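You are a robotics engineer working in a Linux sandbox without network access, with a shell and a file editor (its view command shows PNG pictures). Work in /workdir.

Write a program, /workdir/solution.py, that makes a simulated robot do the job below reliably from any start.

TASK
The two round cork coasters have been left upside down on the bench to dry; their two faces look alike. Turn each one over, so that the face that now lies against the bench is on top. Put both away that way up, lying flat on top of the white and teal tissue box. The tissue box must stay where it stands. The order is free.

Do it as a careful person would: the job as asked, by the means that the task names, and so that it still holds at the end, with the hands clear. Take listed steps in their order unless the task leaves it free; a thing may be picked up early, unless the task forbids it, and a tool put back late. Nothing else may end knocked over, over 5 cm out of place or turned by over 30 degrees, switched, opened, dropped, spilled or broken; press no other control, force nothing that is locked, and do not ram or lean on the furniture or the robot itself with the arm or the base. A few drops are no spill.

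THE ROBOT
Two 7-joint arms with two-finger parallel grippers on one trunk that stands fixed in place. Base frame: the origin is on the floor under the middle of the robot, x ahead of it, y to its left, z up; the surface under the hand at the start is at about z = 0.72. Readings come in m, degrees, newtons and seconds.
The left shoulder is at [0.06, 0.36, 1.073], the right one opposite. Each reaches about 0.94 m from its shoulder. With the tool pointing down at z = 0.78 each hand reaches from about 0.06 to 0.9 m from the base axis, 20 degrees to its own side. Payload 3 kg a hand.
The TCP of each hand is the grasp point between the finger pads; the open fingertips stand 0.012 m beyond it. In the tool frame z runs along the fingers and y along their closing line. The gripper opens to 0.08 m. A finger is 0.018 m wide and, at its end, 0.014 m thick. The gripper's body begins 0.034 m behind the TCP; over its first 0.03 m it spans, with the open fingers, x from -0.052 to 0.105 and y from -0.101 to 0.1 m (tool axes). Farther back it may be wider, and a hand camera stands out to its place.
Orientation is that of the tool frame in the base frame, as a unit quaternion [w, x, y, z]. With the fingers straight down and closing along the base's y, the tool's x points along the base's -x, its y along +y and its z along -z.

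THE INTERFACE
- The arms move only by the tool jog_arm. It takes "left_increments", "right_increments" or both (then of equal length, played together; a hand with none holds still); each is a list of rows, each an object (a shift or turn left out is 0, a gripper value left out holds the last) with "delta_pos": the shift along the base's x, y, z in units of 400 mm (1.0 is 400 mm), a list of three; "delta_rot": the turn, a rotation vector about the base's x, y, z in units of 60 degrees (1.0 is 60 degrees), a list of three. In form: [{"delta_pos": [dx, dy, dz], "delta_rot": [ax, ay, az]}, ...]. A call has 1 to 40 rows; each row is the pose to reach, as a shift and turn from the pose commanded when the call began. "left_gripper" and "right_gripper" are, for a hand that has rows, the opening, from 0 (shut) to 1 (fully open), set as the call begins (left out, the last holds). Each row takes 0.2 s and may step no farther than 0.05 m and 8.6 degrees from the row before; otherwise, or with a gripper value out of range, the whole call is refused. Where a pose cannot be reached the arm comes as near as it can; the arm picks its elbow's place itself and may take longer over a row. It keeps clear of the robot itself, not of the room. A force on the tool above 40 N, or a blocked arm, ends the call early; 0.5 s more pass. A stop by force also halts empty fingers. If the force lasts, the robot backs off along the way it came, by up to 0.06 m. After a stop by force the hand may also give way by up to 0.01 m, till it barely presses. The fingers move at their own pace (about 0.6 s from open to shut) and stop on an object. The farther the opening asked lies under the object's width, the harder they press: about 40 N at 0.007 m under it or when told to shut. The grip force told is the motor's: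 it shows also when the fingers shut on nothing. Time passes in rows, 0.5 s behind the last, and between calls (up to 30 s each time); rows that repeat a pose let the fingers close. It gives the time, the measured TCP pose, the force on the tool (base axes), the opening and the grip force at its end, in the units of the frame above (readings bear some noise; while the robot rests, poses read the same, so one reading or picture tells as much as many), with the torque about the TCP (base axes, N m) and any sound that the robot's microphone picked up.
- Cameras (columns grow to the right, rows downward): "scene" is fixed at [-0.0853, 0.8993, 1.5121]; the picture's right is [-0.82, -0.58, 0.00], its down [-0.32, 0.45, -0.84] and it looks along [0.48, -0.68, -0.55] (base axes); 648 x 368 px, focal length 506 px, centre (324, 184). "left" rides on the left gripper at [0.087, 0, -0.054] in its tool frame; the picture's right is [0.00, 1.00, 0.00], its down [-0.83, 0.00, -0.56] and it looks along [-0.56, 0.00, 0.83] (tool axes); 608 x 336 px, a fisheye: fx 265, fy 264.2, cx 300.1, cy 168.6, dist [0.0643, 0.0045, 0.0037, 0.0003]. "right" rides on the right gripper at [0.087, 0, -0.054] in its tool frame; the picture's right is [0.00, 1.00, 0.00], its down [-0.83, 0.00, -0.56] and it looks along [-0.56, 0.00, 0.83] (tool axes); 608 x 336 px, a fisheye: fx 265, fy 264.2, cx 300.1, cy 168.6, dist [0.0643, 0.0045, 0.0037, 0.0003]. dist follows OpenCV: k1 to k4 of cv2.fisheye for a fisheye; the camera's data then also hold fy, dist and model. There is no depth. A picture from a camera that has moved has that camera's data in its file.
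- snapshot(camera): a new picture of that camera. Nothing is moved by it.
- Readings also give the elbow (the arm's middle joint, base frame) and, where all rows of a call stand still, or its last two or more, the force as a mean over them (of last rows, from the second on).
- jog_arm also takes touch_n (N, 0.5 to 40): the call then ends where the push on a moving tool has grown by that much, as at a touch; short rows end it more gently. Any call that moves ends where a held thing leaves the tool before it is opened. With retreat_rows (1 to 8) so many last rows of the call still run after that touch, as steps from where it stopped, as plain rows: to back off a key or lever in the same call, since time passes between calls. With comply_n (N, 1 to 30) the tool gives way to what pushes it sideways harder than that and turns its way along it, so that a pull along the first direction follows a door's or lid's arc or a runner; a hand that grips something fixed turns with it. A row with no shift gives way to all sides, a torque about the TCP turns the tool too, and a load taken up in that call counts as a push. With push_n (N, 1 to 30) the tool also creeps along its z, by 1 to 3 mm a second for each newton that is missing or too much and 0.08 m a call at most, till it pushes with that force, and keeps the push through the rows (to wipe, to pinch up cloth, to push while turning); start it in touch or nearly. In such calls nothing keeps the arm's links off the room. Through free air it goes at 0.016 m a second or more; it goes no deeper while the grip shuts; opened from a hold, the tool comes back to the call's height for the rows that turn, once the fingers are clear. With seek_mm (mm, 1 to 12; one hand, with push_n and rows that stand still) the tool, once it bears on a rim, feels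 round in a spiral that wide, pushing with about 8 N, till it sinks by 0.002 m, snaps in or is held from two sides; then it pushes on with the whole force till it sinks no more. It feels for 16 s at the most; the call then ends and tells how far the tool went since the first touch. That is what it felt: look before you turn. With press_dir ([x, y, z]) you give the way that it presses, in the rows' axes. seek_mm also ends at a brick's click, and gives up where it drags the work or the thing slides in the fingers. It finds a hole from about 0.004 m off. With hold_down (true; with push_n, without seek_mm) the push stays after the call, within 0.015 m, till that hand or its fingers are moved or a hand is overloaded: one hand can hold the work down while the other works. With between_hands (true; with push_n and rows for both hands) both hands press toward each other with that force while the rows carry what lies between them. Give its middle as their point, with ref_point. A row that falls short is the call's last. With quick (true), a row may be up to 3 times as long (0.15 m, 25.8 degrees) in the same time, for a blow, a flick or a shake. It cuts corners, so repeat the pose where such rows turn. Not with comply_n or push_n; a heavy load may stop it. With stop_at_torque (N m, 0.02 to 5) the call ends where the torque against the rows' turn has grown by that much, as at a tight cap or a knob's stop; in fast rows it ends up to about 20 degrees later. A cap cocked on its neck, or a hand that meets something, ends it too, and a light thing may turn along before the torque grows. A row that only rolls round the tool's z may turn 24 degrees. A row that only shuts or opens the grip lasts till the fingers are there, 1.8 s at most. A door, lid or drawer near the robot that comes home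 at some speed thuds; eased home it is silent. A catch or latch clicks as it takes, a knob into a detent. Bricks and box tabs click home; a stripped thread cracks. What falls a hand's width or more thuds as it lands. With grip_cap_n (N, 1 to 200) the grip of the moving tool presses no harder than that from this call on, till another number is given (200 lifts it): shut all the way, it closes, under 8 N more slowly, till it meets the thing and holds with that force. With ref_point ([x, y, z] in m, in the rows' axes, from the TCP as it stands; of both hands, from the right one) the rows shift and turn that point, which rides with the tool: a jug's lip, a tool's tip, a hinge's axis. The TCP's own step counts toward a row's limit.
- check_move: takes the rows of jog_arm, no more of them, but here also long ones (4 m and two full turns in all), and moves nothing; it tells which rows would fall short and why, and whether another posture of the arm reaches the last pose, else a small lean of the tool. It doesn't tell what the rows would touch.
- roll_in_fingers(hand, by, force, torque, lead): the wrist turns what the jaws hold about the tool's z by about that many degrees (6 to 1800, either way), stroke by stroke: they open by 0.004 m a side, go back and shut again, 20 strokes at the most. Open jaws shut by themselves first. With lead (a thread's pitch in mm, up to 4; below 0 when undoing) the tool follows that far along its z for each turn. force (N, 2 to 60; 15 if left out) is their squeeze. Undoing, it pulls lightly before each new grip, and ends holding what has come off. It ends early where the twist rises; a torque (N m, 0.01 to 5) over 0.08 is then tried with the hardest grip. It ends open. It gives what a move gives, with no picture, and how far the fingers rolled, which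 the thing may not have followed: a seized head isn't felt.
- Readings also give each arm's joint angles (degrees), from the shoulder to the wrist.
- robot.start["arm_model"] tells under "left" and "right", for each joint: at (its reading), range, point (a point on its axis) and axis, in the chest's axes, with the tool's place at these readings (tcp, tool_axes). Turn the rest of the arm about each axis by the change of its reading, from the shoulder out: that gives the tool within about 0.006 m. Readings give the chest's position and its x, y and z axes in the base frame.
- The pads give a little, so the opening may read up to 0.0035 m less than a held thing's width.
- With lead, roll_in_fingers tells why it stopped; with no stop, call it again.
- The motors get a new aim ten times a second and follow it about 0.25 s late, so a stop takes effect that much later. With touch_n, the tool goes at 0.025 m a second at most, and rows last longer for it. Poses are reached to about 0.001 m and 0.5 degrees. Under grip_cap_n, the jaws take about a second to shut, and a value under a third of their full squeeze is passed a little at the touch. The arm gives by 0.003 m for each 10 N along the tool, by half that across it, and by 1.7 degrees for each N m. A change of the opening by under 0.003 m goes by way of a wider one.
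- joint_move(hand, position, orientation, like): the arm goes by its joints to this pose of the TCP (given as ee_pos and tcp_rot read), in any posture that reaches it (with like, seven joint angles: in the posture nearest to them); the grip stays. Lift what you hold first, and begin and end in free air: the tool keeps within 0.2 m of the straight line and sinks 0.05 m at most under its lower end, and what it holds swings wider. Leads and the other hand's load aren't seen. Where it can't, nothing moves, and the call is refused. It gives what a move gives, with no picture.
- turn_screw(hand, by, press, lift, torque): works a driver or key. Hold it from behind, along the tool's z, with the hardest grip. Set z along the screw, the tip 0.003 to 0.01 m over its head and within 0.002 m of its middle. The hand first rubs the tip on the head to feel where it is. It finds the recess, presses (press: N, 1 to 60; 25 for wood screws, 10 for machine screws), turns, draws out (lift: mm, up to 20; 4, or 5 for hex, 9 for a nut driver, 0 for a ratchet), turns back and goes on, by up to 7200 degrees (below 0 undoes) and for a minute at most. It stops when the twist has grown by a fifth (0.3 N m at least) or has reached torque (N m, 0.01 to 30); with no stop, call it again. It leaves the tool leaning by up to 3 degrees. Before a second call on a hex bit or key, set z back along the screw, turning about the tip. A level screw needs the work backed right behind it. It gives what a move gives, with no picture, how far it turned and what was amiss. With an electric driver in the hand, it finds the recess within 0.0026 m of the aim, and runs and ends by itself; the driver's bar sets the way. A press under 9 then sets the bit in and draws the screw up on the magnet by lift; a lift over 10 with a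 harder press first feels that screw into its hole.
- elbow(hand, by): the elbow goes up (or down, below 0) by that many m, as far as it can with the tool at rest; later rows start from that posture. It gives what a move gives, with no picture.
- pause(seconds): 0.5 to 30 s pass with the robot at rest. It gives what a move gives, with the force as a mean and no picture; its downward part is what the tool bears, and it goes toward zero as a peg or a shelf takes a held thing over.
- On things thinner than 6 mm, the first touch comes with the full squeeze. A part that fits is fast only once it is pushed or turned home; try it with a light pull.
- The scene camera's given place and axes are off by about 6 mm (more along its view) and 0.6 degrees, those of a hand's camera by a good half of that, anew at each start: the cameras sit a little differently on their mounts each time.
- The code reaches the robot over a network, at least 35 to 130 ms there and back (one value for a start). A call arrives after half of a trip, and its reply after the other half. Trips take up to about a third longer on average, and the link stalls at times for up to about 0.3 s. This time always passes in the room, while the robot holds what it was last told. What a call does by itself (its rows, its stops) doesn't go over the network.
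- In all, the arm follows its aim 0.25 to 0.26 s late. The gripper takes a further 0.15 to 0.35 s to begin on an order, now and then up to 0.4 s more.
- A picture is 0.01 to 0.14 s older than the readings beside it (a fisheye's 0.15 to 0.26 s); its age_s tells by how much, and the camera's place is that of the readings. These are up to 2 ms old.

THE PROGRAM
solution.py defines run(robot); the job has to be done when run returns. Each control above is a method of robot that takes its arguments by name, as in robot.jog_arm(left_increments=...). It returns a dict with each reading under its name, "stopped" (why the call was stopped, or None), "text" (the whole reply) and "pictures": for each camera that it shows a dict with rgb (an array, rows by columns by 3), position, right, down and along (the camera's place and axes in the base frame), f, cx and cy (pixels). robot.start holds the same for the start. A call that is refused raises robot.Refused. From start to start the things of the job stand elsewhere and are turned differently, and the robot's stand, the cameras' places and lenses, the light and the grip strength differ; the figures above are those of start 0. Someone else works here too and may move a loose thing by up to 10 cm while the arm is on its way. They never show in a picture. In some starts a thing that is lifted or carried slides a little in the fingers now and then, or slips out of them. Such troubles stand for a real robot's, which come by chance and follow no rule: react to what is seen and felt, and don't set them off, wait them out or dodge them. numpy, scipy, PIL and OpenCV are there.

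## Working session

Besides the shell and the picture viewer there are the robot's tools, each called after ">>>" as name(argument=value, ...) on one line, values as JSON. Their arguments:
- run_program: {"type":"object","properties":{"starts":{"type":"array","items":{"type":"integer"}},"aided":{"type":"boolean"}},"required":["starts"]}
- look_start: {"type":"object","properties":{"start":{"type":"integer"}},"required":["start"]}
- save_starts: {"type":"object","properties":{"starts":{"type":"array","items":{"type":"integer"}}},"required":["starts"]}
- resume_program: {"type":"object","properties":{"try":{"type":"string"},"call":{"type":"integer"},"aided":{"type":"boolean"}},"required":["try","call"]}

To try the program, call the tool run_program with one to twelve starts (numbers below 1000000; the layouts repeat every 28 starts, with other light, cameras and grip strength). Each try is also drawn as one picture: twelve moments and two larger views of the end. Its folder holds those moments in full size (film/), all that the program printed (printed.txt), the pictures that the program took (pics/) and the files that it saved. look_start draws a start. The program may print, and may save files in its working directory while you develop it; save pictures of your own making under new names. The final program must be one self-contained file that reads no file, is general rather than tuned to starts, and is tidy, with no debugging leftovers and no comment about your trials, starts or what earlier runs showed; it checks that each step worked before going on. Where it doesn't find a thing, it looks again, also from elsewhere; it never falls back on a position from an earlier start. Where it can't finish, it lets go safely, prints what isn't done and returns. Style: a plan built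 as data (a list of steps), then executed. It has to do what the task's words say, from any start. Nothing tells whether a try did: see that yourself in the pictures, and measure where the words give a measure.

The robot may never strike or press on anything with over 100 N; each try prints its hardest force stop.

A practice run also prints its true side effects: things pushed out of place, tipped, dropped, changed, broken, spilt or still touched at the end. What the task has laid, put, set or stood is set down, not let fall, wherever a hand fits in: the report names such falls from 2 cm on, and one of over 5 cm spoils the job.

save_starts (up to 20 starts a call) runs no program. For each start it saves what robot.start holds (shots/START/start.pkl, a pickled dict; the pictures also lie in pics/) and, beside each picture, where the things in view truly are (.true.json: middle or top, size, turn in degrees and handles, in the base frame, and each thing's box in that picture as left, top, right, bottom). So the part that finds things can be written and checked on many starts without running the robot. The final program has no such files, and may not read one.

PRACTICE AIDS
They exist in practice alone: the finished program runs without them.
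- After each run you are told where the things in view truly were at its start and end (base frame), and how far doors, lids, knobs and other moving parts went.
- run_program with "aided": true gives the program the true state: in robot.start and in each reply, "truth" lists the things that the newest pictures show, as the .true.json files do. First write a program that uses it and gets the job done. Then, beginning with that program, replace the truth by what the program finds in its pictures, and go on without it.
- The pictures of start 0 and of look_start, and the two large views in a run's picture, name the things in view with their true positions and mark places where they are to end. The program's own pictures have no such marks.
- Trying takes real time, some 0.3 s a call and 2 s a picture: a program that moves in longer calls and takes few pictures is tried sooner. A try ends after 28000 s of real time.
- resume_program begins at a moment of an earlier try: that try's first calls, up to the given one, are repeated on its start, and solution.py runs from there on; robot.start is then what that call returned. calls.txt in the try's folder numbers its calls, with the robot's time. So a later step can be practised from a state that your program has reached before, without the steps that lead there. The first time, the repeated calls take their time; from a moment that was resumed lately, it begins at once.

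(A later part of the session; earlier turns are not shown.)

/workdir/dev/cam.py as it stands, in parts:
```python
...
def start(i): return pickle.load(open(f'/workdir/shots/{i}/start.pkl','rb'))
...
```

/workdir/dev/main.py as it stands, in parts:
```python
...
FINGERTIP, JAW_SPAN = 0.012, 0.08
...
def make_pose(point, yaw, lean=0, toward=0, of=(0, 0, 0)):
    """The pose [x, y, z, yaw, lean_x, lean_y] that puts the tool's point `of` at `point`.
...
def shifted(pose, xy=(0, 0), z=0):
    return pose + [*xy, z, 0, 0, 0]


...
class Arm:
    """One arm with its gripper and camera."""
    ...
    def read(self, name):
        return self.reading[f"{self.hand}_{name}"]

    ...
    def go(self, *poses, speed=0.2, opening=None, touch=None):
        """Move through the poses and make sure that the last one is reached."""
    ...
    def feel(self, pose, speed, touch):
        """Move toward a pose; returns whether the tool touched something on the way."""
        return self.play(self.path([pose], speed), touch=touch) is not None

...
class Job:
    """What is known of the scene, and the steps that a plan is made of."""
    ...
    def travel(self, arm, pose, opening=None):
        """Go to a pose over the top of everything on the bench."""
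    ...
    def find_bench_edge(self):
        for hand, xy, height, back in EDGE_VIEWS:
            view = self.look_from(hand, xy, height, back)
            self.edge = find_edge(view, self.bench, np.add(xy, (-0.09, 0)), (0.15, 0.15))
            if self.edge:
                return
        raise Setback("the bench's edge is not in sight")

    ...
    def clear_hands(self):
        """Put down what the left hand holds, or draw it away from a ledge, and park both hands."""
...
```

View /workdir/view/faces.png

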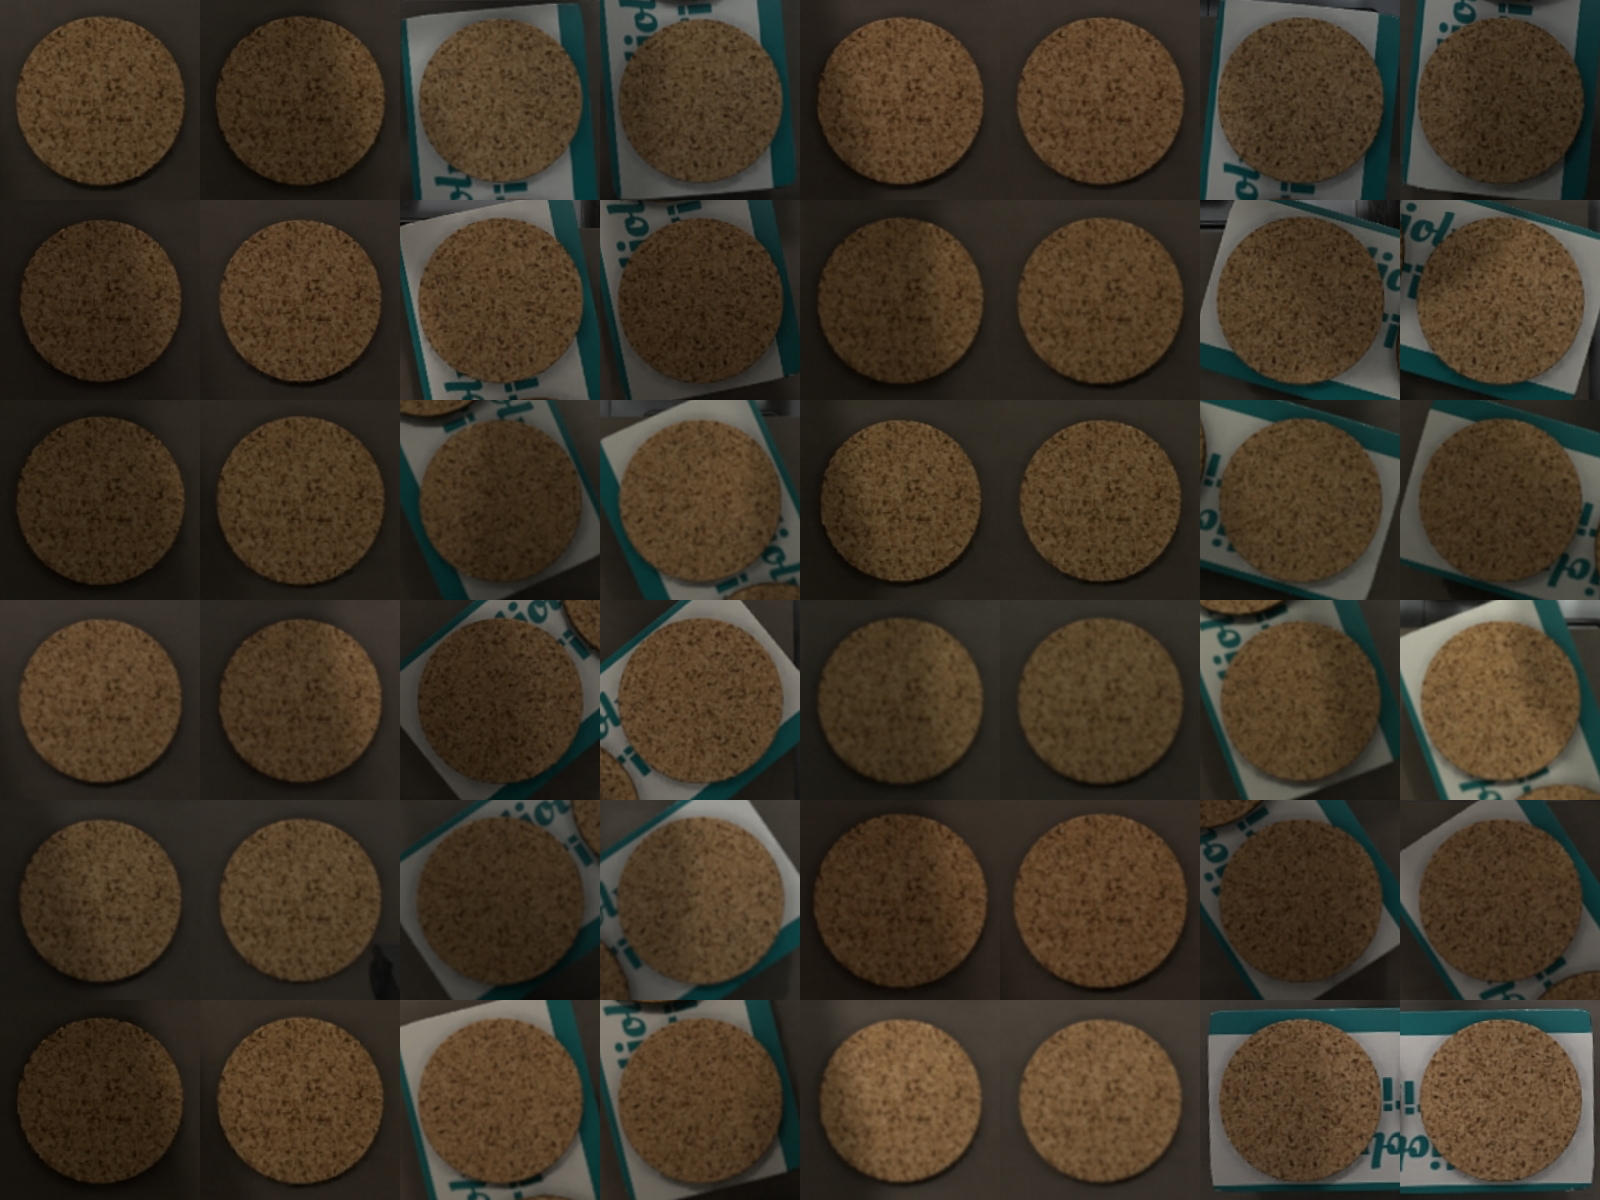

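>>> run_program(starts=[112,113,114,115,116,117,118,119,120,121,122,123])

```text
start 112: the program ran to its end; ended at 422 s after 175 calls; force stops 0; side effects: none; picture: runs/020_start112/film.png
truly, at the start (base frame, m): coaster middle [0.587, -0.009, 0.723], turned -90.0 degrees; tissue box middle [0.518, 0.287, 0.756], turned -83.0 degrees; coaster middle [0.582, -0.13, 0.723], turned -90.0 degrees; room key middle [0.765, -0.25, 0.721], turned -90.0 degrees; coiled ivory cable small plug middle [0.843, -0.034, 0.732], turned -177.0 degrees; coiled ivory cable middle [0.867, -0.018, 0.727]; coiled ivory cable wide plug middle [0.886, -0.027, 0.735], turned -162.0 degrees; front left coiled white cable wide plug middle [0.851, 0.05, 0.735], turned 25.0 degrees; clear organiser box middle [0.897, -0.02, 0.733], turned -90.0 degrees; back middle coiled white cable wide plug middle [0.915, -0.019, 0.734], turned 30.0 degrees; front left coiled white cable middle [0.869, 0.045, 0.727]; back middle coiled white cable middle [0.932, -0.023, 0.727]; front left coiled white cable small plug middle [0.88, 0.066, 0.733], turned 40.0 degrees; back middle coiled white cable small plug middle [0.936, 0.001, 0.735], turned 52.0 degrees; back left coiled white cable wide plug middle [0.926, 0.029, 0.734], turned 119.0 degrees; right bench drawer middle [0.594, -0.399, 0.593], slid to 0.0 (shut 0.0, open 0.36)
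truly, at the end (base frame, m): coaster middle [0.525, 0.233, 0.795], turned 142.0 degrees; tissue box middle [0.518, 0.287, 0.756], turned -83.0 degrees; coaster middle [0.51, 0.345, 0.795], turned 134.0 degrees; left white pillow middle [0.875, 0.561, 0.792]; room key middle [0.765, -0.25, 0.721], turned -90.0 degrees
truly, parts that move: right bench drawer slides from 0 (shut) to 360 (open) mm: 0 at the start, 0 to 0 on the way, 0 at the end; left bench drawer slides from 0 (shut) to 360 (open) mm: 0 at the start, 0 to 0 on the way, 0 at the end
Setback: the left arm was stopped (stopped in row 22 (left hand): the held thing left the tool; the commanded pose is now the measured one).
Both coasters lie turned over on the tissue box.

start 113: the program ran to its end; ended at 358 s after 144 calls; force stops 0; side effects: none; picture: runs/020_start113/film.png
truly, at the start (base frame, m): coaster middle [0.637, -0.009, 0.723], turned -90.0 degrees; tissue box middle [0.581, 0.408, 0.756], turned -76.0 degrees; coaster middle [0.632, -0.13, 0.723], turned -90.0 degrees; room key middle [0.815, -0.25, 0.721], turned -90.0 degrees; coiled ivory cable small plug middle [0.893, -0.035, 0.732], turned -177.0 degrees; coiled ivory cable middle [0.917, -0.018, 0.727]; right bench drawer middle [0.644, -0.399, 0.593], slid to 0.0 (shut 0.0, open 0.36); coiled ivory cable wide plug middle [0.936, -0.027, 0.735], turned -162.0 degrees; clear organiser box middle [0.947, -0.02, 0.733], turned -90.0 degrees; front left coiled white cable wide plug middle [0.901, 0.05, 0.735], turned 25.0 degrees; back middle coiled white cable wide plug middle [0.965, -0.02, 0.734], turned 30.0 degrees; front left coiled white cable middle [0.919, 0.045, 0.727]
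truly, at the end (base frame, m): coaster middle [0.597, 0.354, 0.795], turned 166.0 degrees; tissue box middle [0.581, 0.408, 0.756], turned -76.0 degrees; coaster middle [0.569, 0.461, 0.795], turned 155.0 degrees; room key middle [0.815, -0.25, 0.721], turned -90.0 degrees; left white pillow middle [0.926, 0.561, 0.792]
truly, parts that move: right bench drawer slides from 0 (shut) to 360 (open) mm: 0 at the start, 0 to 0 on the way, 0 at the end; organiser box lid turns from 0 (shut) to 200 (open) degrees: 188.4 at the start, 188.4 to 188.4 on the way, 188.4 at the end; left bench drawer slides from 0 (shut) to 360 (open) mm: 0 at the start, 0 to 0 on the way, 0 at the end
Both coasters lie turned over on the tissue box.

start 114: the program ran to its end; ended at 468 s after 191 calls; force stops 0; side effects: none; picture: runs/020_start114/film.png
truly, at the start (base frame, m): coaster middle [0.687, -0.009, 0.723], turned -90.0 degrees; tissue box middle [0.605, 0.364, 0.756], turned 36.0 degrees; coaster middle [0.682, -0.13, 0.723], turned -90.0 degrees; left bench drawer middle [0.694, 0.198, 0.593], slid to 0.0 (shut 0.0, open 0.36); room key middle [0.865, -0.25, 0.721], turned -90.0 degrees
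truly, at the end (base frame, m): coaster middle [0.559, 0.332, 0.795], turned 71.0 degrees; tissue box middle [0.605, 0.364, 0.756], turned 36.0 degrees; coaster middle [0.649, 0.398, 0.795], turned 127.0 degrees
truly, parts that move: left bench drawer slides from 0 (shut) to 360 (open) mm: 0 at the start, 0 to 0 on the way, 0 at the end; right bench drawer slides from 0 (shut) to 360 (open) mm: 0 at the start, 0 to 0 on the way, 0 at the end
Setback: a coaster has been moved.
Setback: the left arm was stopped (stopped in row 17 (left hand): the held thing left the tool; the commanded pose is now the measured one).
Both coasters lie turned over on the tissue box.

start 115: the program ran to its end; ended at 373 s after 160 calls; force stops 0; side effects: none; picture: runs/020_start115/film.png
truly, at the start (base frame, m): coaster middle [0.637, -0.009, 0.723], turned -90.0 degrees; tissue box middle [0.579, 0.328, 0.756], turned -83.0 degrees; coaster middle [0.632, -0.13, 0.723], turned -90.0 degrees; room key middle [0.815, -0.25, 0.721], turned -90.0 degrees; coiled ivory cable small plug middle [0.893, -0.035, 0.732], turned -177.0 degrees; coiled ivory cable middle [0.917, -0.018, 0.727]; coiled ivory cable wide plug middle [0.936, -0.027, 0.735], turned -162.0 degrees; front left coiled white cable wide plug middle [0.901, 0.05, 0.735], turned 25.0 degrees; clear organiser box middle [0.947, -0.02, 0.733], turned -90.0 degrees; back middle coiled white cable wide plug middle [0.965, -0.02, 0.734], turned 30.0 degrees; front left coiled white cable middle [0.919, 0.045, 0.727]; back middle coiled white cable middle [0.982, -0.023, 0.727]
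truly, at the end (base frame, m): coaster middle [0.586, 0.273, 0.795], turned -174.0 degrees; tissue box middle [0.579, 0.328, 0.756], turned -83.0 degrees; coaster middle [0.573, 0.386, 0.795], turned -176.0 degrees; room key middle [0.815, -0.25, 0.721], turned -90.0 degrees; left white pillow middle [0.926, 0.561, 0.792]
truly, parts that move: right bench drawer slides from 0 (shut) to 360 (open) mm: 0 at the start, 0 to 0 on the way, 0 at the end; left bench drawer slides from 0 (shut) to 360 (open) mm: 0 at the start, 0 to 0 on the way, 0 at the end
Setback: a coaster has been moved.
Both coasters lie turned over on the tissue box.

start 116: the program ran to its end; ended at 439 s after 189 calls; force stops 0; side effects: none; picture: runs/020_start116/film.png
truly, at the start (base frame, m): coaster middle [0.587, -0.009, 0.723], turned -90.0 degrees; tissue box middle [0.515, 0.356, 0.756], turned -33.0 degrees; coaster middle [0.582, -0.13, 0.723], turned -90.0 degrees; left bench drawer middle [0.594, 0.198, 0.593], slid to 0.0 (shut 0.0, open 0.36); room key middle [0.765, -0.25, 0.721], turned -90.0 degrees
truly, at the end (base frame, m): coaster middle [0.562, 0.326, 0.795], turned 147.0 degrees; tissue box middle [0.515, 0.356, 0.756], turned -33.0 degrees; coaster middle [0.467, 0.385, 0.795], turned 81.0 degrees; left white pillow middle [0.875, 0.561, 0.792]; room key middle [0.765, -0.25, 0.721], turned -90.0 degrees
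truly, parts that move: left bench drawer slides from 0 (shut) to 360 (open) mm: 0 at the start, 0 to 0 on the way, 0 at the end; right bench drawer slides from 0 (shut) to 360 (open) mm: 0 at the start, 0 to 0 on the way, 0 at the end
Setback: the left arm was stopped (stopped in row 22 (left hand): the held thing left the tool; the commanded pose is now the measured one).
Setback: a coaster has been moved.
Both coasters lie turned over on the tissue box.

start 117: the program ran to its end; ended at 368 s after 158 calls; force stops 0; side effects: none; picture: runs/020_start117/film.png
truly, at the start (base frame, m): coaster middle [0.587, 0.041, 0.723], turned -90.0 degrees; tissue box middle [0.465, 0.435, 0.756], turned -63.0 degrees; coaster middle [0.582, -0.08, 0.723], turned -90.0 degrees; left bench drawer middle [0.594, 0.248, 0.593], slid to 0.0 (shut 0.0, open 0.36); room key middle [0.765, -0.2, 0.721], turned -90.0 degrees
truly, at the end (base frame, m): coaster middle [0.491, 0.386, 0.795], turned -153.0 degrees; tissue box middle [0.465, 0.435, 0.756], turned -63.0 degrees; coaster middle [0.44, 0.486, 0.795], turned -155.0 degrees; left white pillow middle [0.875, 0.611, 0.792]
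truly, parts that move: left bench drawer slides from 0 (shut) to 360 (open) mm: 0 at the start, 0 to 0 on the way, 0 at the end; right bench drawer slides from 0 (shut) to 360 (open) mm: 0 at the start, 0 to 0 on the way, 0 at the end
Setback: a coaster has been moved.
Both coasters lie turned over on the tissue box.

start 118: the program ran to its end; ended at 365 s after 158 calls; force stops 0; side effects: none; picture: runs/020_start118/film.png
truly, at the start (base frame, m): coaster middle [0.637, 0.041, 0.723], turned -90.0 degrees; tissue box middle [0.569, 0.457, 0.756], turned 111.0 degrees; coaster middle [0.632, -0.08, 0.723], turned -90.0 degrees; room key middle [0.815, -0.2, 0.721], turned -90.0 degrees; coiled ivory cable small plug middle [0.893, 0.016, 0.732], turned -177.0 degrees; coiled ivory cable middle [0.917, 0.032, 0.727]; front left coiled white cable wide plug middle [0.901, 0.1, 0.735], turned 25.0 degrees; coiled ivory cable wide plug middle [0.936, 0.023, 0.735], turned -162.0 degrees; front left coiled white cable middle [0.919, 0.095, 0.727]; clear organiser box middle [0.947, 0.03, 0.733], turned -90.0 degrees
truly, at the end (base frame, m): coaster middle [0.589, 0.403, 0.795], turned -160.0 degrees; tissue box middle [0.569, 0.457, 0.756], turned 111.0 degrees; coaster middle [0.549, 0.508, 0.795], turned -159.0 degrees
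truly, parts that move: right bench drawer slides from 0 (shut) to 360 (open) mm: 0 at the start, 0 to 0 on the way, 0 at the end; left bench drawer slides from 0 (shut) to 360 (open) mm: 0 at the start, 0 to 0 on the way, 0 at the end
Setback: a coaster has been moved.
Both coasters lie turned over on the tissue box.

start 119: the program ran to its end; ended at 379 s after 158 calls; force stops 0; side effects: none; picture: runs/020_start119/film.png
truly, at the start (base frame, m): coaster middle [0.637, -0.009, 0.723], turned -90.0 degrees; tissue box middle [0.536, 0.289, 0.756], turned 62.0 degrees; coaster middle [0.632, -0.13, 0.723], turned -90.0 degrees; room key middle [0.815, -0.25, 0.721], turned -90.0 degrees; left bench drawer middle [0.644, 0.198, 0.593], slid to 0.0 (shut 0.0, open 0.36)
truly, at the end (base frame, m): coaster middle [0.511, 0.24, 0.795], turned 153.0 degrees; tissue box middle [0.536, 0.289, 0.756], turned 62.0 degrees; coaster middle [0.562, 0.339, 0.795], turned 152.0 degrees; room key middle [0.815, -0.25, 0.721], turned -90.0 degrees; left white pillow middle [0.926, 0.561, 0.792]
truly, parts that move: left bench drawer slides from 0 (shut) to 360 (open) mm: 0 at the start, 0 to 0 on the way, 0 at the end; right bench drawer slides from 0 (shut) to 360 (open) mm: 0 at the start, 0 to 0 on the way, 0 at the end; organiser box lid turns from 0 (shut) to 200 (open) degrees: 188.4 at the start, 188.4 to 188.4 on the way, 188.4 at the end
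Setback: a coaster has been moved.
Both coasters lie turned over on the tissue box.

start 120: the program ran to its end; ended at 447 s after 182 calls; force stops 0; side effects: none; picture: runs/020_start120/film.png
truly, at the start (base frame, m): coaster middle [0.687, 0.041, 0.723], turned -90.0 degrees; tissue box middle [0.573, 0.232, 0.756], turned -127.0 degrees; coaster middle [0.682, -0.08, 0.723], turned -90.0 degrees; room key middle [0.865, -0.2, 0.721], turned -90.0 degrees; right bench drawer middle [0.694, -0.349, 0.593], slid to 0.0 (shut 0.0, open 0.36); coiled ivory cable small plug middle [0.943, 0.015, 0.732], turned -177.0 degrees
truly, at the end (base frame, m): coaster middle [0.538, 0.188, 0.795], turned 144.0 degrees; tissue box middle [0.573, 0.232, 0.756], turned -127.0 degrees; coaster middle [0.606, 0.278, 0.795], turned 142.0 degrees
truly, parts that move: right bench drawer slides from 0 (shut) to 360 (open) mm: 0 at the start, 0 to 0 on the way, 0 at the end; left bench drawer slides from 0 (shut) to 360 (open) mm: 0 at the start, 0 to 0 on the way, 0 at the end; organiser box lid turns from 0 (shut) to 200 (open) degrees: 188.4 at the start, 188.4 to 188.4 on the way, 188.4 at the end
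Setback: the left arm was stopped (stopped in row 22 (left hand): the held thing left the tool; the commanded pose is now the measured one).
Both coasters lie turned over on the tissue box.

start 121: the program ran to its end; ended at 347 s after 142 calls; force stops 0; side effects: none; picture: runs/020_start121/film.png
truly, at the start (base frame, m): coaster middle [0.687, -0.009, 0.723], turned -90.0 degrees; tissue box middle [0.572, 0.345, 0.756], turned -125.0 degrees; coaster middle [0.682, -0.13, 0.723], turned -90.0 degrees; room key middle [0.865, -0.25, 0.721], turned -90.0 degrees; coiled ivory cable small plug middle [0.943, -0.034, 0.732], turned -177.0 degrees; coiled ivory cable middle [0.967, -0.018, 0.727]; front left coiled white cable wide plug middle [0.951, 0.05, 0.735], turned 25.0 degrees; coiled ivory cable wide plug middle [0.986, -0.027, 0.735], turned -162.0 degrees; front left coiled white cable middle [0.969, 0.045, 0.727]; clear organiser box middle [0.997, -0.02, 0.733], turned -90.0 degrees; left bench drawer middle [0.694, 0.198, 0.593], slid to 0.0 (shut 0.0, open 0.36)
truly, at the end (base frame, m): coaster middle [0.538, 0.3, 0.795], turned 143.0 degrees; tissue box middle [0.572, 0.345, 0.756], turned -125.0 degrees; coaster middle [0.603, 0.391, 0.795], turned 143.0 degrees
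truly, parts that move: left bench drawer slides from 0 (shut) to 360 (open) mm: 0 at the start, 0 to 0 on the way, 0 at the end; right bench drawer slides from 0 (shut) to 360 (open) mm: 0 at the start, 0 to 0 on the way, 0 at the end
Both coasters lie turned over on the tissue box.

start 122: the program ran to its end; ended at 531 s after 230 calls; force stops 0; side effects: none; picture: runs/020_start122/film.png
truly, at the start (base frame, m): coaster middle [0.687, -0.009, 0.723], turned -90.0 degrees; tissue box middle [0.61, 0.335, 0.756], turned 144.0 degrees; coaster middle [0.682, -0.13, 0.723], turned -90.0 degrees; room key middle [0.865, -0.25, 0.721], turned -90.0 degrees; left bench drawer middle [0.694, 0.198, 0.593], slid to 0.0 (shut 0.0, open 0.36); right bench drawer middle [0.694, -0.399, 0.593], slid to 0.0 (shut 0.0, open 0.36)
truly, at the end (base frame, m): coaster middle [0.656, 0.302, 0.795], turned 145.0 degrees; tissue box middle [0.61, 0.335, 0.756], turned 144.0 degrees; coaster middle [0.565, 0.368, 0.795], turned 57.0 degrees
truly, parts that move: left bench drawer slides from 0 (shut) to 360 (open) mm: 0 at the start, 0 to 0 on the way, 0 at the end; right bench drawer slides from 0 (shut) to 360 (open) mm: 0 at the start, 0 to 0 on the way, 0 at the end
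Setback: the left arm was stopped (stopped in row 12 (left hand): the held thing left the tool; the commanded pose is now the measured one).
Setback: a coaster has been moved.
Setback: the left arm was stopped (stopped in row 22 (left hand): the held thing left the tool; the commanded pose is now the measured one).
Both coasters lie turned over on the tissue box.

start 123: the program ran to its end; ended at 360 s after 142 calls; force stops 1, the hardest at 40 N; side effects: none; picture: runs/020_start123/film.png
truly, at the start (base frame, m): coaster middle [0.637, -0.009, 0.723], turned -90.0 degrees; tissue box middle [0.518, 0.188, 0.756], turned -97.0 degrees; coaster middle [0.632, -0.13, 0.723], turned -90.0 degrees; room key middle [0.815, -0.25, 0.721], turned -90.0 degrees; coiled ivory cable small plug middle [0.893, -0.035, 0.732], turned -177.0 degrees
truly, at the end (base frame, m): coaster middle [0.513, 0.133, 0.795], turned 171.0 degrees; tissue box middle [0.518, 0.188, 0.756], turned -97.0 degrees; coaster middle [0.526, 0.244, 0.795], turned 171.0 degrees; room key middle [0.815, -0.25, 0.721], turned -90.0 degrees; left white pillow middle [0.926, 0.561, 0.792]
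truly, parts that move: right bench drawer slides from 0 (shut) to 360 (open) mm: 0 at the start, 0 to 0 on the way, 0 at the end; left bench drawer slides from 0 (shut) to 360 (open) mm: 0 at the start, 0 to 0 on the way, 0 at the end
Both coasters lie turned over on the tissue box.
```

```bash
cd /workdir; head -20 runs/020_start123/calls.txt; echo; head -14 runs/020_start121/calls.txt; cat runs/020_start123/printed.txt; grep -v 'jog_arm$\|snapshot$\|joint_move$' runs/020_start123/calls.txt; python dev/faces.py '020_*'
```

```text
1 2.4 s joint_move
2 4.3 s joint_move
3 8.5 s jog_arm
4 8.6 s snapshot
5 9.1 s snapshot
6 13.5 s jog_arm
7 16.5 s jog_arm
8 25.1 s jog_arm
9 27.1 s jog_arm
10 29.7 s jog_arm
11 31.8 s joint_move
12 34.4 s jog_arm
13 34.5 s snapshot
14 37.1 s jog_arm
15 37.2 s snapshot
16 42.4 s jog_arm
17 42.5 s snapshot
18 47.5 s jog_arm
19 47.6 s snapshot
20 50.5 s joint_move

1 2.2 s joint_move
2 4.6 s joint_move
3 8.7 s jog_arm
4 8.8 s snapshot
5 9.2 s snapshot
6 13.6 s jog_arm
7 16.5 s jog_arm
8 26.2 s jog_arm
9 28.1 s jog_arm
10 30.7 s jog_arm
11 32.6 s joint_move
12 35.2 s jog_arm
13 35.2 s snapshot
14 37.4 s jog_arm
Both coasters lie turned over on the tissue box.
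020_start112 start-start 0.99 end-end 0.93 end vs start [[0.16, 0.16], [0.17, 0.17]] end vs mirrored start [[0.16, 0.16], [0.16, 0.17]]
020_start113 start-start 1.0 end-end 0.93 end vs start [[0.16, 0.16], [0.16, 0.16]] end vs mirrored start [[0.16, 0.16], [0.15, 0.15]]
020_start114 start-start 0.98 end-end 0.95 end vs start [[0.15, 0.16], [0.17, 0.16]] end vs mirrored start [[0.19, 0.19], [0.16, 0.15]]
020_start115 start-start 0.99 end-end 0.99 end vs start [[0.15, 0.16], [0.15, 0.14]] end vs mirrored start [[0.15, 0.15], [0.16, 0.15]]
020_start116 start-start 0.99 end-end 0.97 end vs start [[0.17, 0.17], [0.18, 0.18]] end vs mirrored start [[0.17, 0.18], [0.17, 0.17]]
020_start117 start-start 1.0 end-end 0.99 end vs start [[0.16, 0.17], [0.16, 0.17]] end vs mirrored start [[0.16, 0.16], [0.16, 0.16]]
020_start118 start-start 0.99 end-end 0.97 end vs start [[0.17, 0.17], [0.17, 0.17]] end vs mirrored start [[0.16, 0.16], [0.15, 0.15]]
020_start119 start-start 0.99 end-end 0.97 end vs start [[0.16, 0.16], [0.17, 0.16]] end vs mirrored start [[0.14, 0.14], [0.14, 0.14]]
020_start120 start-start 0.99 end-end 0.99 end vs start [[0.17, 0.17], [0.16, 0.16]] end vs mirrored start [[0.13, 0.13], [0.13, 0.13]]
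020_start121 start-start 0.99 end-end 0.98 end vs start [[0.17, 0.17], [0.17, 0.17]] end vs mirrored start [[0.14, 0.15], [0.14, 0.15]]
020_start122 start-start 0.98 end-end 0.96 end vs start [[0.16, 0.16], [0.16, 0.16]] end vs mirrored start [[0.13, 0.14], [0.14, 0.14]]
020_start123 start-start 0.99 end-end 0.98 end vs start [[0.17, 0.18], [0.17, 0.18]] end vs mirrored start [[0.17, 0.16], [0.17, 0.16]]
```

View /workdir/runs/020_start123/film.png

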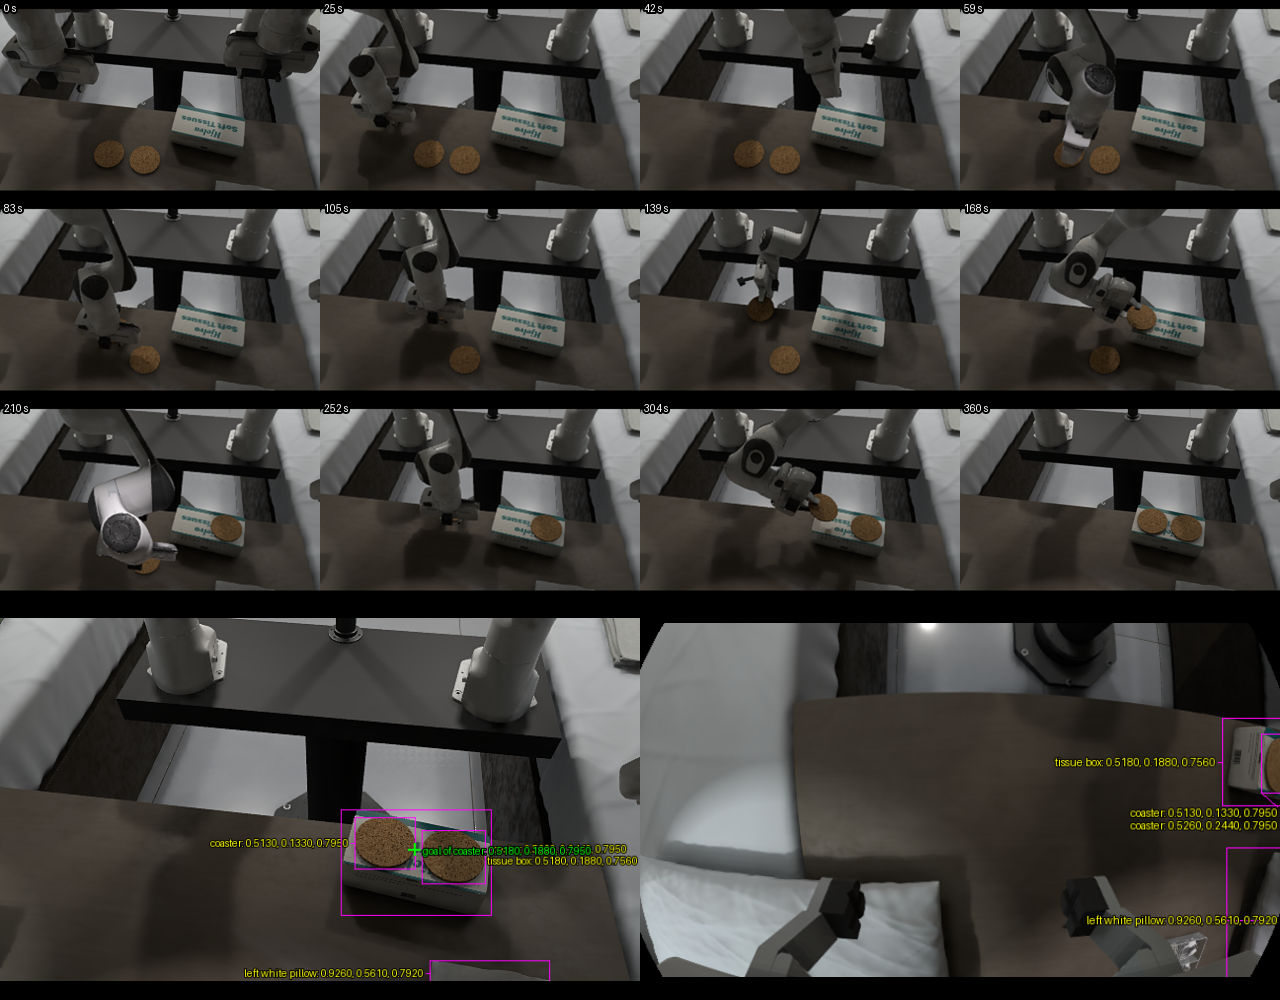

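```bash
cd /workdir; for d in runs/019_* runs/020_*; do awk -v d=$d 'NR==7{a=$2} NR==8{printf "%s %.1f; ", substr(d,10), $2-a}' $d/calls.txt; done; echo
python - <<'E'
s=open('/workdir/dev/main.py').read()
s+='''
def run(robot):
    arm=Arm(robot,"right"); print(robot.start["text"])
    print(arm.aim)
    goal=arm.aim.copy(); goal[3:]=0; arm.aim=goal.copy(); arm.aim[2]=0.72+0.015+FINGERTIP
    print(arm.feel(shifted(arm.aim,z=-0.035),0.002,2)); print(arm.reading["text"])
'''
open('/workdir/solution.py','w').write(s)
E
```

```text
start100 8.3; start101 8.6; start102 8.1; start103 8.7; start104 8.4; start105 8.2; start106 8.6; start107 8.7; start108 8.3; start109 8.2; start110 8.4; start111 8.5; start112 8.6; start113 8.9; start114 8.8; start115 8.3; start116 8.3; start117 8.6; start118 8.3; start119 8.4; start120 8.6; start121 9.7; start122 8.5; start123 8.6; 
```

>>> resume_program(try="020_start123", call=7)

```text
start 123: the program ran to its end; ended at 25 s after 1 calls; force stops 0; side effects: none; picture: runs/021_start123/film.png
truly, at the start (base frame, m): coaster middle [0.637, -0.009, 0.723], turned -90.0 degrees; tissue box middle [0.518, 0.188, 0.756], turned -97.0 degrees; coaster middle [0.632, -0.13, 0.723], turned -90.0 degrees; room key middle [0.815, -0.25, 0.721], turned -90.0 degrees; coiled ivory cable small plug middle [0.893, -0.035, 0.732], turned -177.0 degrees
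truly, at the end (base frame, m): coaster middle [0.637, -0.009, 0.723], turned -90.0 degrees; tissue box middle [0.518, 0.188, 0.756], turned -97.0 degrees; coaster middle [0.632, -0.13, 0.723], turned -90.0 degrees; right bench drawer middle [0.644, -0.399, 0.593], slid to 0.0 (shut 0.0, open 0.36); room key middle [0.815, -0.25, 0.721], turned -90.0 degrees; left white pillow middle [0.926, 0.561, 0.792]
truly, parts that move: right bench drawer slides from 0 (shut) to 360 (open) mm: 0 at the start, 0 to 0 on the way, 0 at the end
time: 16.4
left_ee_pos: [0.5801, 0.46, 1.04]
left_tcp_rot: [-0.215, -0.001, 0.977, 0.0]
left_wrist_force: [0.4, 0.0, 0.7]
left_mean force: [-0.27, 0.11, 0.11]
left_wrist_torque: [0.02, -0.04, -0.01]
left_grip_width: 0.08
left_grasp_force: 0.1
left_joint angles: [-8.7, 13.6, -0.8, 102.8, -3.8, 88.2, -8.3]
left_elbow: [0.2115, 0.3814, 1.3624]
right_ee_pos: [0.5333, -0.2978, 0.7468]
right_tcp_rot: [0.0, 0.0, 1.0, 0.001]
right_wrist_force: [0.2, -0.8, 0.2]
right_mean force: [0.06, -0.06, -0.12]
right_wrist_torque: [-0.01, -0.01, -0.01]
right_grip_width: 0.0168
right_grasp_force: 0.1
right_joint angles: [4.6, 28.8, 2.1, 138.5, -4.3, 12.7, 10.6]
right_elbow: [0.2824, -0.342, 1.3111]
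right joints allow a turn about the tool's z of: [160.0, -260.0]
chest position: [-0.0001, 0.0, 1.0732]
chest axes: [[1.0, 0.0, 0.0], [0.0, 1.0, 0.0], [0.0, 0.0, 1.0]]
[ 5.33300000e-01 -2.97800000e-01  7.46800000e-01 -7.01670211e-21
  7.01670696e-18  1.14591521e-01]
True
time: 24.8
left_ee_pos: [0.58, 0.4601, 1.04]
left_tcp_rot: [-0.215, -0.001, 0.977, 0.0]
left_wrist_force: [-0.2, 0.1, 0.1]
left_wrist_torque: [0.01, 0.0, -0.04]
left_grip_width: 0.08
left_grasp_force: 0.1
left_joint angles: [-8.7, 13.6, -0.8, 102.8, -3.8, 88.2, -8.3]
left_elbow: [0.2115, 0.3814, 1.3624]
right_ee_pos: [0.5335, -0.2982, 0.7323]
right_tcp_rot: [0.0, 0.0, 1.0, 0.001]
right_wrist_force: [-0.5, -0.3, 0.1]
right_wrist_torque: [-0.04, -0.01, 0.0]
right_grip_width: 0.0168
right_grasp_force: 0.0
right_joint angles: [4.8, 31.3, 1.8, 137.6, -4.4, 11.2, 10.7]
right_elbow: [0.2955, -0.3389, 1.2989]
right joints allow a turn about the tool's z of: [160.0, -260.0]
chest position: [-0.0001, 0.0, 1.0732]
chest axes: [[1.0, 0.0, 0.0], [0.0, 1.0, 0.0], [0.0, 0.0, 1.0]]
stopped in row 39 (right hand): the force on the tool changed by as much as was asked; the commanded pose now lies on the row's line, as far along as the tool got
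```

```bash
cd /workdir; cp dev/v1.py solution.py; python - <<'E'
import numpy as np,glob
def load(d):
    r=[l.split() for l in open(d+'/calls.txt')]; t=np.array([0]+[float(x[1]) for x in r]); return np.diff(t),[x[3] for x in r]
ds=['runs/020_start123','runs/020_start121','runs/019_start107','runs/019_start110']
D=[load(d) for d in ds]
for i in range(142):
    if D[0][1][i]!='snapshot': print(i+1,D[0][1][i][:3],*[f'{d[0][i]:.1f}' for d in D],'<<<' if D[0][0][i]<min(d[0][i] for d in D[1:])-0.35 or D[0][0][i]>max(d[0][i] for d in D[1:])+0.35 else '',end=' | ')
E
```

```text
1 joi 2.4 2.2 1.9 1.8  | 2 joi 1.9 2.4 1.9 2.4  | 3 jog 4.2 4.1 3.4 4.2  | 6 jog 4.4 4.4 4.4 4.5  | 7 jog 3.0 2.9 3.0 3.0  | 8 jog 8.6 9.7 8.7 8.4  | 9 jog 2.0 1.9 2.0 2.0  | 10 jog 2.6 2.6 2.7 2.6  | 11 joi 2.1 1.9 2.1 2.1  | 12 jog 2.6 2.6 2.7 2.6  | 14 jog 2.6 2.2 2.4 2.0  | 16 jog 5.2 5.1 5.3 5.3  | 18 jog 5.0 5.0 5.0 5.0  | 20 joi 2.9 1.8 2.1 2.0 <<< | 21 jog 3.8 3.8 3.8 3.8  | 23 jog 5.0 4.9 5.0 5.0  | 25 jog 4.8 4.8 4.9 4.9  | 27 jog 2.6 2.4 2.6 2.7  | 29 jog 2.8 2.5 2.8 2.7  | 32 jog 3.8 3.8 3.8 3.8  | 34 jog 3.0 3.0 3.0 3.0  | 36 jog 5.2 4.9 5.3 5.3  | 37 jog 1.6 1.6 1.6 1.6  | 38 jog 3.8 3.8 3.8 4.0  | 40 jog 3.3 3.3 3.4 3.3  | 42 jog 5.2 5.0 5.3 5.5  | 44 jog 3.0 3.0 3.0 3.1  | 46 jog 5.3 5.4 5.3 5.3  | 47 jog 1.6 1.5 1.6 1.6  | 48 jog 3.8 3.8 3.8 3.8  | 50 jog 2.2 2.3 2.3 2.3  | 51 joi 2.3 2.2 2.5 2.3  | 52 jog 7.8 7.0 7.0 7.3 <<< | 53 jog 6.8 6.7 6.9 6.8  | 54 jog 2.6 2.6 2.6 2.7  | 56 jog 3.4 3.3 3.4 3.4  | 58 jog 2.6 2.6 2.7 2.6  | 59 jog 5.0 4.9 5.0 5.0  | 60 jog 5.0 5.0 5.0 5.2  | 61 jog 2.0 1.9 2.0 2.1  | 62 jog 8.5 7.0 8.1 6.0 <<< | 64 jog 3.0 3.0 3.1 3.1  | 66 jog 1.3 1.2 1.4 1.2  | 67 jog 2.0 2.0 2.0 2.0  | 68 jog 1.3 1.3 1.4 1.4  | 69 jog 1.4 1.2 1.5 1.3  | 70 jog 1.5 1.6 1.4 1.4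  | 71 jog 2.4 2.3 2.4 2.4  | 72 jog 5.4 6.2 5.6 7.1  | 74 jog 5.9 6.7 6.1 7.1  | 76 jog 3.0 3.0 3.0 3.1  | 78 jog 7.6 7.5 7.6 7.7  | 79 jog 1.6 1.6 1.7 1.6  | 80 jog 5.8 6.6 6.0 7.0  | 82 joi 2.5 1.7 1.9 2.2  | 83 jog 5.2 5.1 5.1 5.2  | 85 jog 6.9 3.9 3.7 3.7 <<< | 87 jog 3.0 3.0 3.0 3.1  | 89 jog 6.4 5.3 5.5 5.3 <<< | 90 jog 1.6 1.6 1.6 1.6  | 91 jog 7.0 4.0 3.8 3.8 <<< | 93 jog 3.3 3.3 3.3 3.3  | 95 jog 5.3 5.3 5.3 5.3  | 97 jog 3.0 3.0 3.0 3.1  | 99 jog 5.2 5.1 5.3 5.2  | 100 jog 1.6 1.6 1.6 1.7  | 101 jog 3.8 3.8 3.8 3.8  | 103 jog 2.3 2.3 2.3 2.3  | 104 joi 1.7 1.7 2.6 2.8  | 105 jog 7.0 7.2 7.0 7.8  | 106 jog 6.8 6.7 6.8 6.8  | 107 jog 2.6 2.6 2.6 2.6  | 109 jog 3.4 3.4 3.5 3.4  | 111 jog 2.4 2.6 2.4 2.5  | 112 jog 5.0 4.9 5.1 5.0  | 113 jog 5.0 5.0 5.0 5.0  | 114 jog 2.0 1.9 2.0 2.1  | 115 jog 8.5 7.0 8.0 6.0 <<< | 117 jog 3.1 3.1 3.1 3.1  | 119 jog 1.2 1.2 1.2 1.2  | 120 jog 2.0 2.0 2.0 2.1  | 121 jog 1.6 1.3 1.4 1.4  | 122 jog 1.4 1.4 1.5 1.4  | 123 jog 1.4 1.4 1.4 1.6  | 124 jog 2.4 2.3 2.4 2.5  | 125 jog 5.4 6.2 5.6 7.0  | 127 jog 6.0 6.8 6.3 7.2  | 129 jog 3.0 3.0 3.1 3.0  | 131 jog 3.0 3.0 3.2 3.1  | 132 jog 1.6 1.5 1.6 1.6  | 133 jog 5.9 6.6 6.1 7.2  | 135 joi 2.7 2.2 2.0 2.4  | 136 jog 3.2 2.5 2.5 3.6  | 138 jog 2.7 2.7 2.8 2.7  | 140 jog 4.6 4.4 4.7 4.6  | 142 joi 3.5 4.1 4.2 3.7  | 
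```

```bash
cd /workdir; cat > solution.py <<'E'
def run(robot):
    print("\n".join(l for l in robot.start["text"].split("\n") if not l.startswith(("chest","left_joint","right_joint","left_elbow","right_elbow"))))
E
```

```text
(no output)
```

>>> resume_program(try="020_start123", call=8)

```text
start 123: the program ran to its end; ended at 25 s after 0 calls; force stops 0; side effects: none; picture: runs/022_start123/film.png
truly, at the start (base frame, m): coaster middle [0.637, -0.009, 0.723], turned -90.0 degrees; tissue box middle [0.518, 0.188, 0.756], turned -97.0 degrees; coaster middle [0.632, -0.13, 0.723], turned -90.0 degrees; room key middle [0.815, -0.25, 0.721], turned -90.0 degrees; coiled ivory cable small plug middle [0.893, -0.035, 0.732], turned -177.0 degrees
truly, at the end (base frame, m): coaster middle [0.637, -0.009, 0.723], turned -90.0 degrees; tissue box middle [0.518, 0.188, 0.756], turned -97.0 degrees; coaster middle [0.632, -0.13, 0.723], turned -90.0 degrees; room key middle [0.815, -0.25, 0.721], turned -90.0 degrees; coiled ivory cable small plug middle [0.893, -0.035, 0.732], turned -177.0 degrees; left white pillow middle [0.926, 0.561, 0.792]
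truly, parts that move: right bench drawer slides from 0 (shut) to 360 (open) mm: 0 at the start, 0 to 0 on the way, 0 at the end
time: 25.0
left_ee_pos: [0.58, 0.46, 1.04]
left_tcp_rot: [-0.215, -0.001, 0.977, 0.0]
left_wrist_force: [0.4, 0.0, 0.7]
left_wrist_torque: [-0.03, 0.01, 0.01]
left_grip_width: 0.08
left_grasp_force: 0.1
right_ee_pos: [0.5326, -0.2985, 0.7325]
right_tcp_rot: [0.0, 0.0, 1.0, 0.001]
right_wrist_force: [-0.1, -0.4, 0.0]
right_wrist_torque: [0.01, -0.03, 0.01]
right_grip_width: 0.0162
right_grasp_force: 0.0
right joints allow a turn about the tool's z of: [160.0, -260.0]
stopped in row 39 (right hand): the force on the tool changed by as much as was asked; the commanded pose now lies on the row's line, as far along as the tool got
```

>>> resume_program(try="020_start123", call=142)

```text
start 123: the program ran to its end; ended at 358 s after 0 calls; force stops 0; side effects: none; picture: runs/023_start123/film.png
truly, at the start (base frame, m): coaster middle [0.637, -0.009, 0.723], turned -90.0 degrees; tissue box middle [0.518, 0.188, 0.756], turned -97.0 degrees; coaster middle [0.632, -0.13, 0.723], turned -90.0 degrees; room key middle [0.815, -0.25, 0.721], turned -90.0 degrees; coiled ivory cable small plug middle [0.893, -0.035, 0.732], turned -177.0 degrees
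truly, at the end (base frame, m): coaster middle [0.513, 0.134, 0.795], turned 180.0 degrees; tissue box middle [0.518, 0.188, 0.756], turned -97.0 degrees; coaster middle [0.526, 0.244, 0.795], turned 171.0 degrees; room key middle [0.815, -0.25, 0.721], turned -90.0 degrees; left white pillow middle [0.926, 0.561, 0.792]
truly, parts that move: right bench drawer slides from 0 (shut) to 360 (open) mm: 0 at the start, 0 to 0 on the way, 0 at the end
time: 357.8
left_ee_pos: [0.5798, 0.4611, 1.0398]
left_tcp_rot: [-0.217, -0.002, 0.976, -0.004]
left_wrist_force: [0.4, 0.3, 0.3]
left_wrist_torque: [-0.05, 0.03, 0.02]
left_grip_width: 0.0798
left_grasp_force: 0.2
right_ee_pos: [0.5805, -0.4593, 1.0401]
right_tcp_rot: [-0.216, -0.001, 0.976, -0.001]
right_wrist_force: [-0.5, 0.3, -0.1]
right_wrist_torque: [-0.02, 0.01, -0.01]
right_grip_width: 0.0799
right_grasp_force: 0.1
```

```bash
cd /workdir; python - <<'E'
s=open('/workdir/dev/main.py').read()
s+='''
def run(robot):
    job=Job(robot); job.clear_hands(); job.find_bench_edge(); arm=job.arms["right"]
    rng=np.random.default_rng(1)
    for opening,lean in ((0.2,0),(0,0),(0.6,0),(0.2,8)):
        out=[]
        for i in range(20):
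            spot=job.edge.spot(np.array([0.4,-0.3+rng.uniform(-0.01,0.01)]),0.1+rng.uniform(-0.01,0.01))
            above=make_pose((*spot,0.72+0.005+rng.uniform(0,0.001)),0,lean,180,of=(0,0,FINGERTIP))
            if i==0: job.travel(arm,shifted(above,z=0.02),opening=opening)
            arm.go(above,speed=0.02)
            arm.feel(shifted(above,z=-0.012),0.002,2)
            r=arm.reading
            out.append((round(r["right_ee_pos"][2]*1000,1),round(r["right_wrist_force"][2],1),round(r["right_grip_width"]*1000,1)))
            if "as much as was asked" not in str(r["stopped"]) or "stops so" in r["text"]: print(opening,lean,i,[l for l in r["text"].split("\\n") if l.startswith("stop")])
        print(opening,lean,out)
'''
open('/workdir/solution.py','w').write(s)
E
```

```text
(no output)
```

>>> run_program(starts=[123], aided=true)

```text
start 123: the program ran to its end; ended at 447 s after 168 calls; force stops 2, the hardest at 40 N; side effects: none; picture: runs/024_start123/film.png
truly, at the start (base frame, m): coaster middle [0.637, -0.009, 0.723], turned -90.0 degrees; tissue box middle [0.518, 0.188, 0.756], turned -97.0 degrees; coaster middle [0.632, -0.13, 0.723], turned -90.0 degrees; room key middle [0.815, -0.25, 0.721], turned -90.0 degrees; coiled ivory cable small plug middle [0.893, -0.035, 0.732], turned -177.0 degrees
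truly, at the end (base frame, m): coaster middle [0.637, -0.009, 0.723], turned -90.0 degrees; tissue box middle [0.518, 0.188, 0.756], turned -97.0 degrees; coaster middle [0.632, -0.13, 0.723], turned -90.0 degrees; right bench drawer middle [0.644, -0.399, 0.593], slid to 0.0 (shut 0.0, open 0.36); room key middle [0.815, -0.25, 0.721], turned -90.0 degrees; left white pillow middle [0.926, 0.561, 0.792]
truly, parts that move: right bench drawer slides from 0 (shut) to 360 (open) mm: 0 at the start, 0 to 0 on the way, 0 at the end
t hand): the force on the tool changed by as much as was asked; the commanded pose now lies on the row's line, as far along as the tool got"]
0.2 8 11 ['stops so far: 2, the hardest at 40 N', "stopped in row 14 (right hand): the force on the tool changed by as much as was asked; the commanded pose now lies on the row's line, as far along as the tool got"]
0.2 8 12 ['stops so far: 2, the hardest at 40 N', "stopped in row 11 (right hand): the force on the tool changed by as much as was asked; the commanded pose now lies on the row's line, as far along as the tool got"]
0.2 8 13 ['stops so far: 2, the hardest at 40 N', "stopped in row 15 (right hand): the force on the tool changed by as much as was asked; the commanded pose now lies on the row's line, as far along as the tool got"]
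0.2 8 14 ['stops so far: 2, the hardest at 40 N', "stopped in row 13 (right hand): the force on the tool changed by as much as was asked; the commanded pose now lies on the row's line, as far along as the tool got"]
0.2 8 15 ['stops so far: 2, the hardest at 40 N', "stopped in row 11 (right hand): the force on the tool changed by as much as was asked; the commanded pose now lies on the row's line, as far along as the tool got"]
0.2 8 16 ['stops so far: 2, the hardest at 40 N', "stopped in row 10 (right hand): the force on the tool changed by as much as was asked; the commanded pose now lies on the row's line, as far along as the tool got"]
0.2 8 17 ['stops so far: 2, the hardest at 40 N', "stopped in row 12 (right hand): the force on the tool changed by as much as was asked; the commanded pose now lies on the row's line, as far along as the tool got"]
0.2 8 18 ['stops so far: 2, the hardest at 40 N', "stopped in row 12 (right hand): the force on the tool changed by as much as was asked; the commanded pose now lies on the row's line, as far along as the tool got"]
0.2 8 19 ['stops so far: 2, the hardest at 40 N', "stopped in row 12 (right hand): the force on the tool changed by as much as was asked; the commanded pose now lies on the row's line, as far along as the tool got"]
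0.2 8 [(733.5, 0.5, 15.7), (733.4, -0.6, 15.7), (733.5, 0.1, 15.7), (733.5, -0.7, 15.7), (733.4, 0.6, 15.7), (733.6, 0.1, 15.7), (733.5, 0.2, 15.7), (733.4, -0.9, 15.7), (733.4, 1.0, 15.7), (733.8, 0.2, 15.7), (733.7, 0.8, 15.7), (733.6, -0.1, 15.7), (733.3, 0.2, 15.7), (733.3, -0.1, 15.7), (733.4, 1.0, 15.7), (733.5, 0.7, 15.7), (733.5, 1.1, 15.7), (733.6, -0.3, 15.7), (733.5, 0.1, 15.7), (733.4, -0.7, 15.7)]
```

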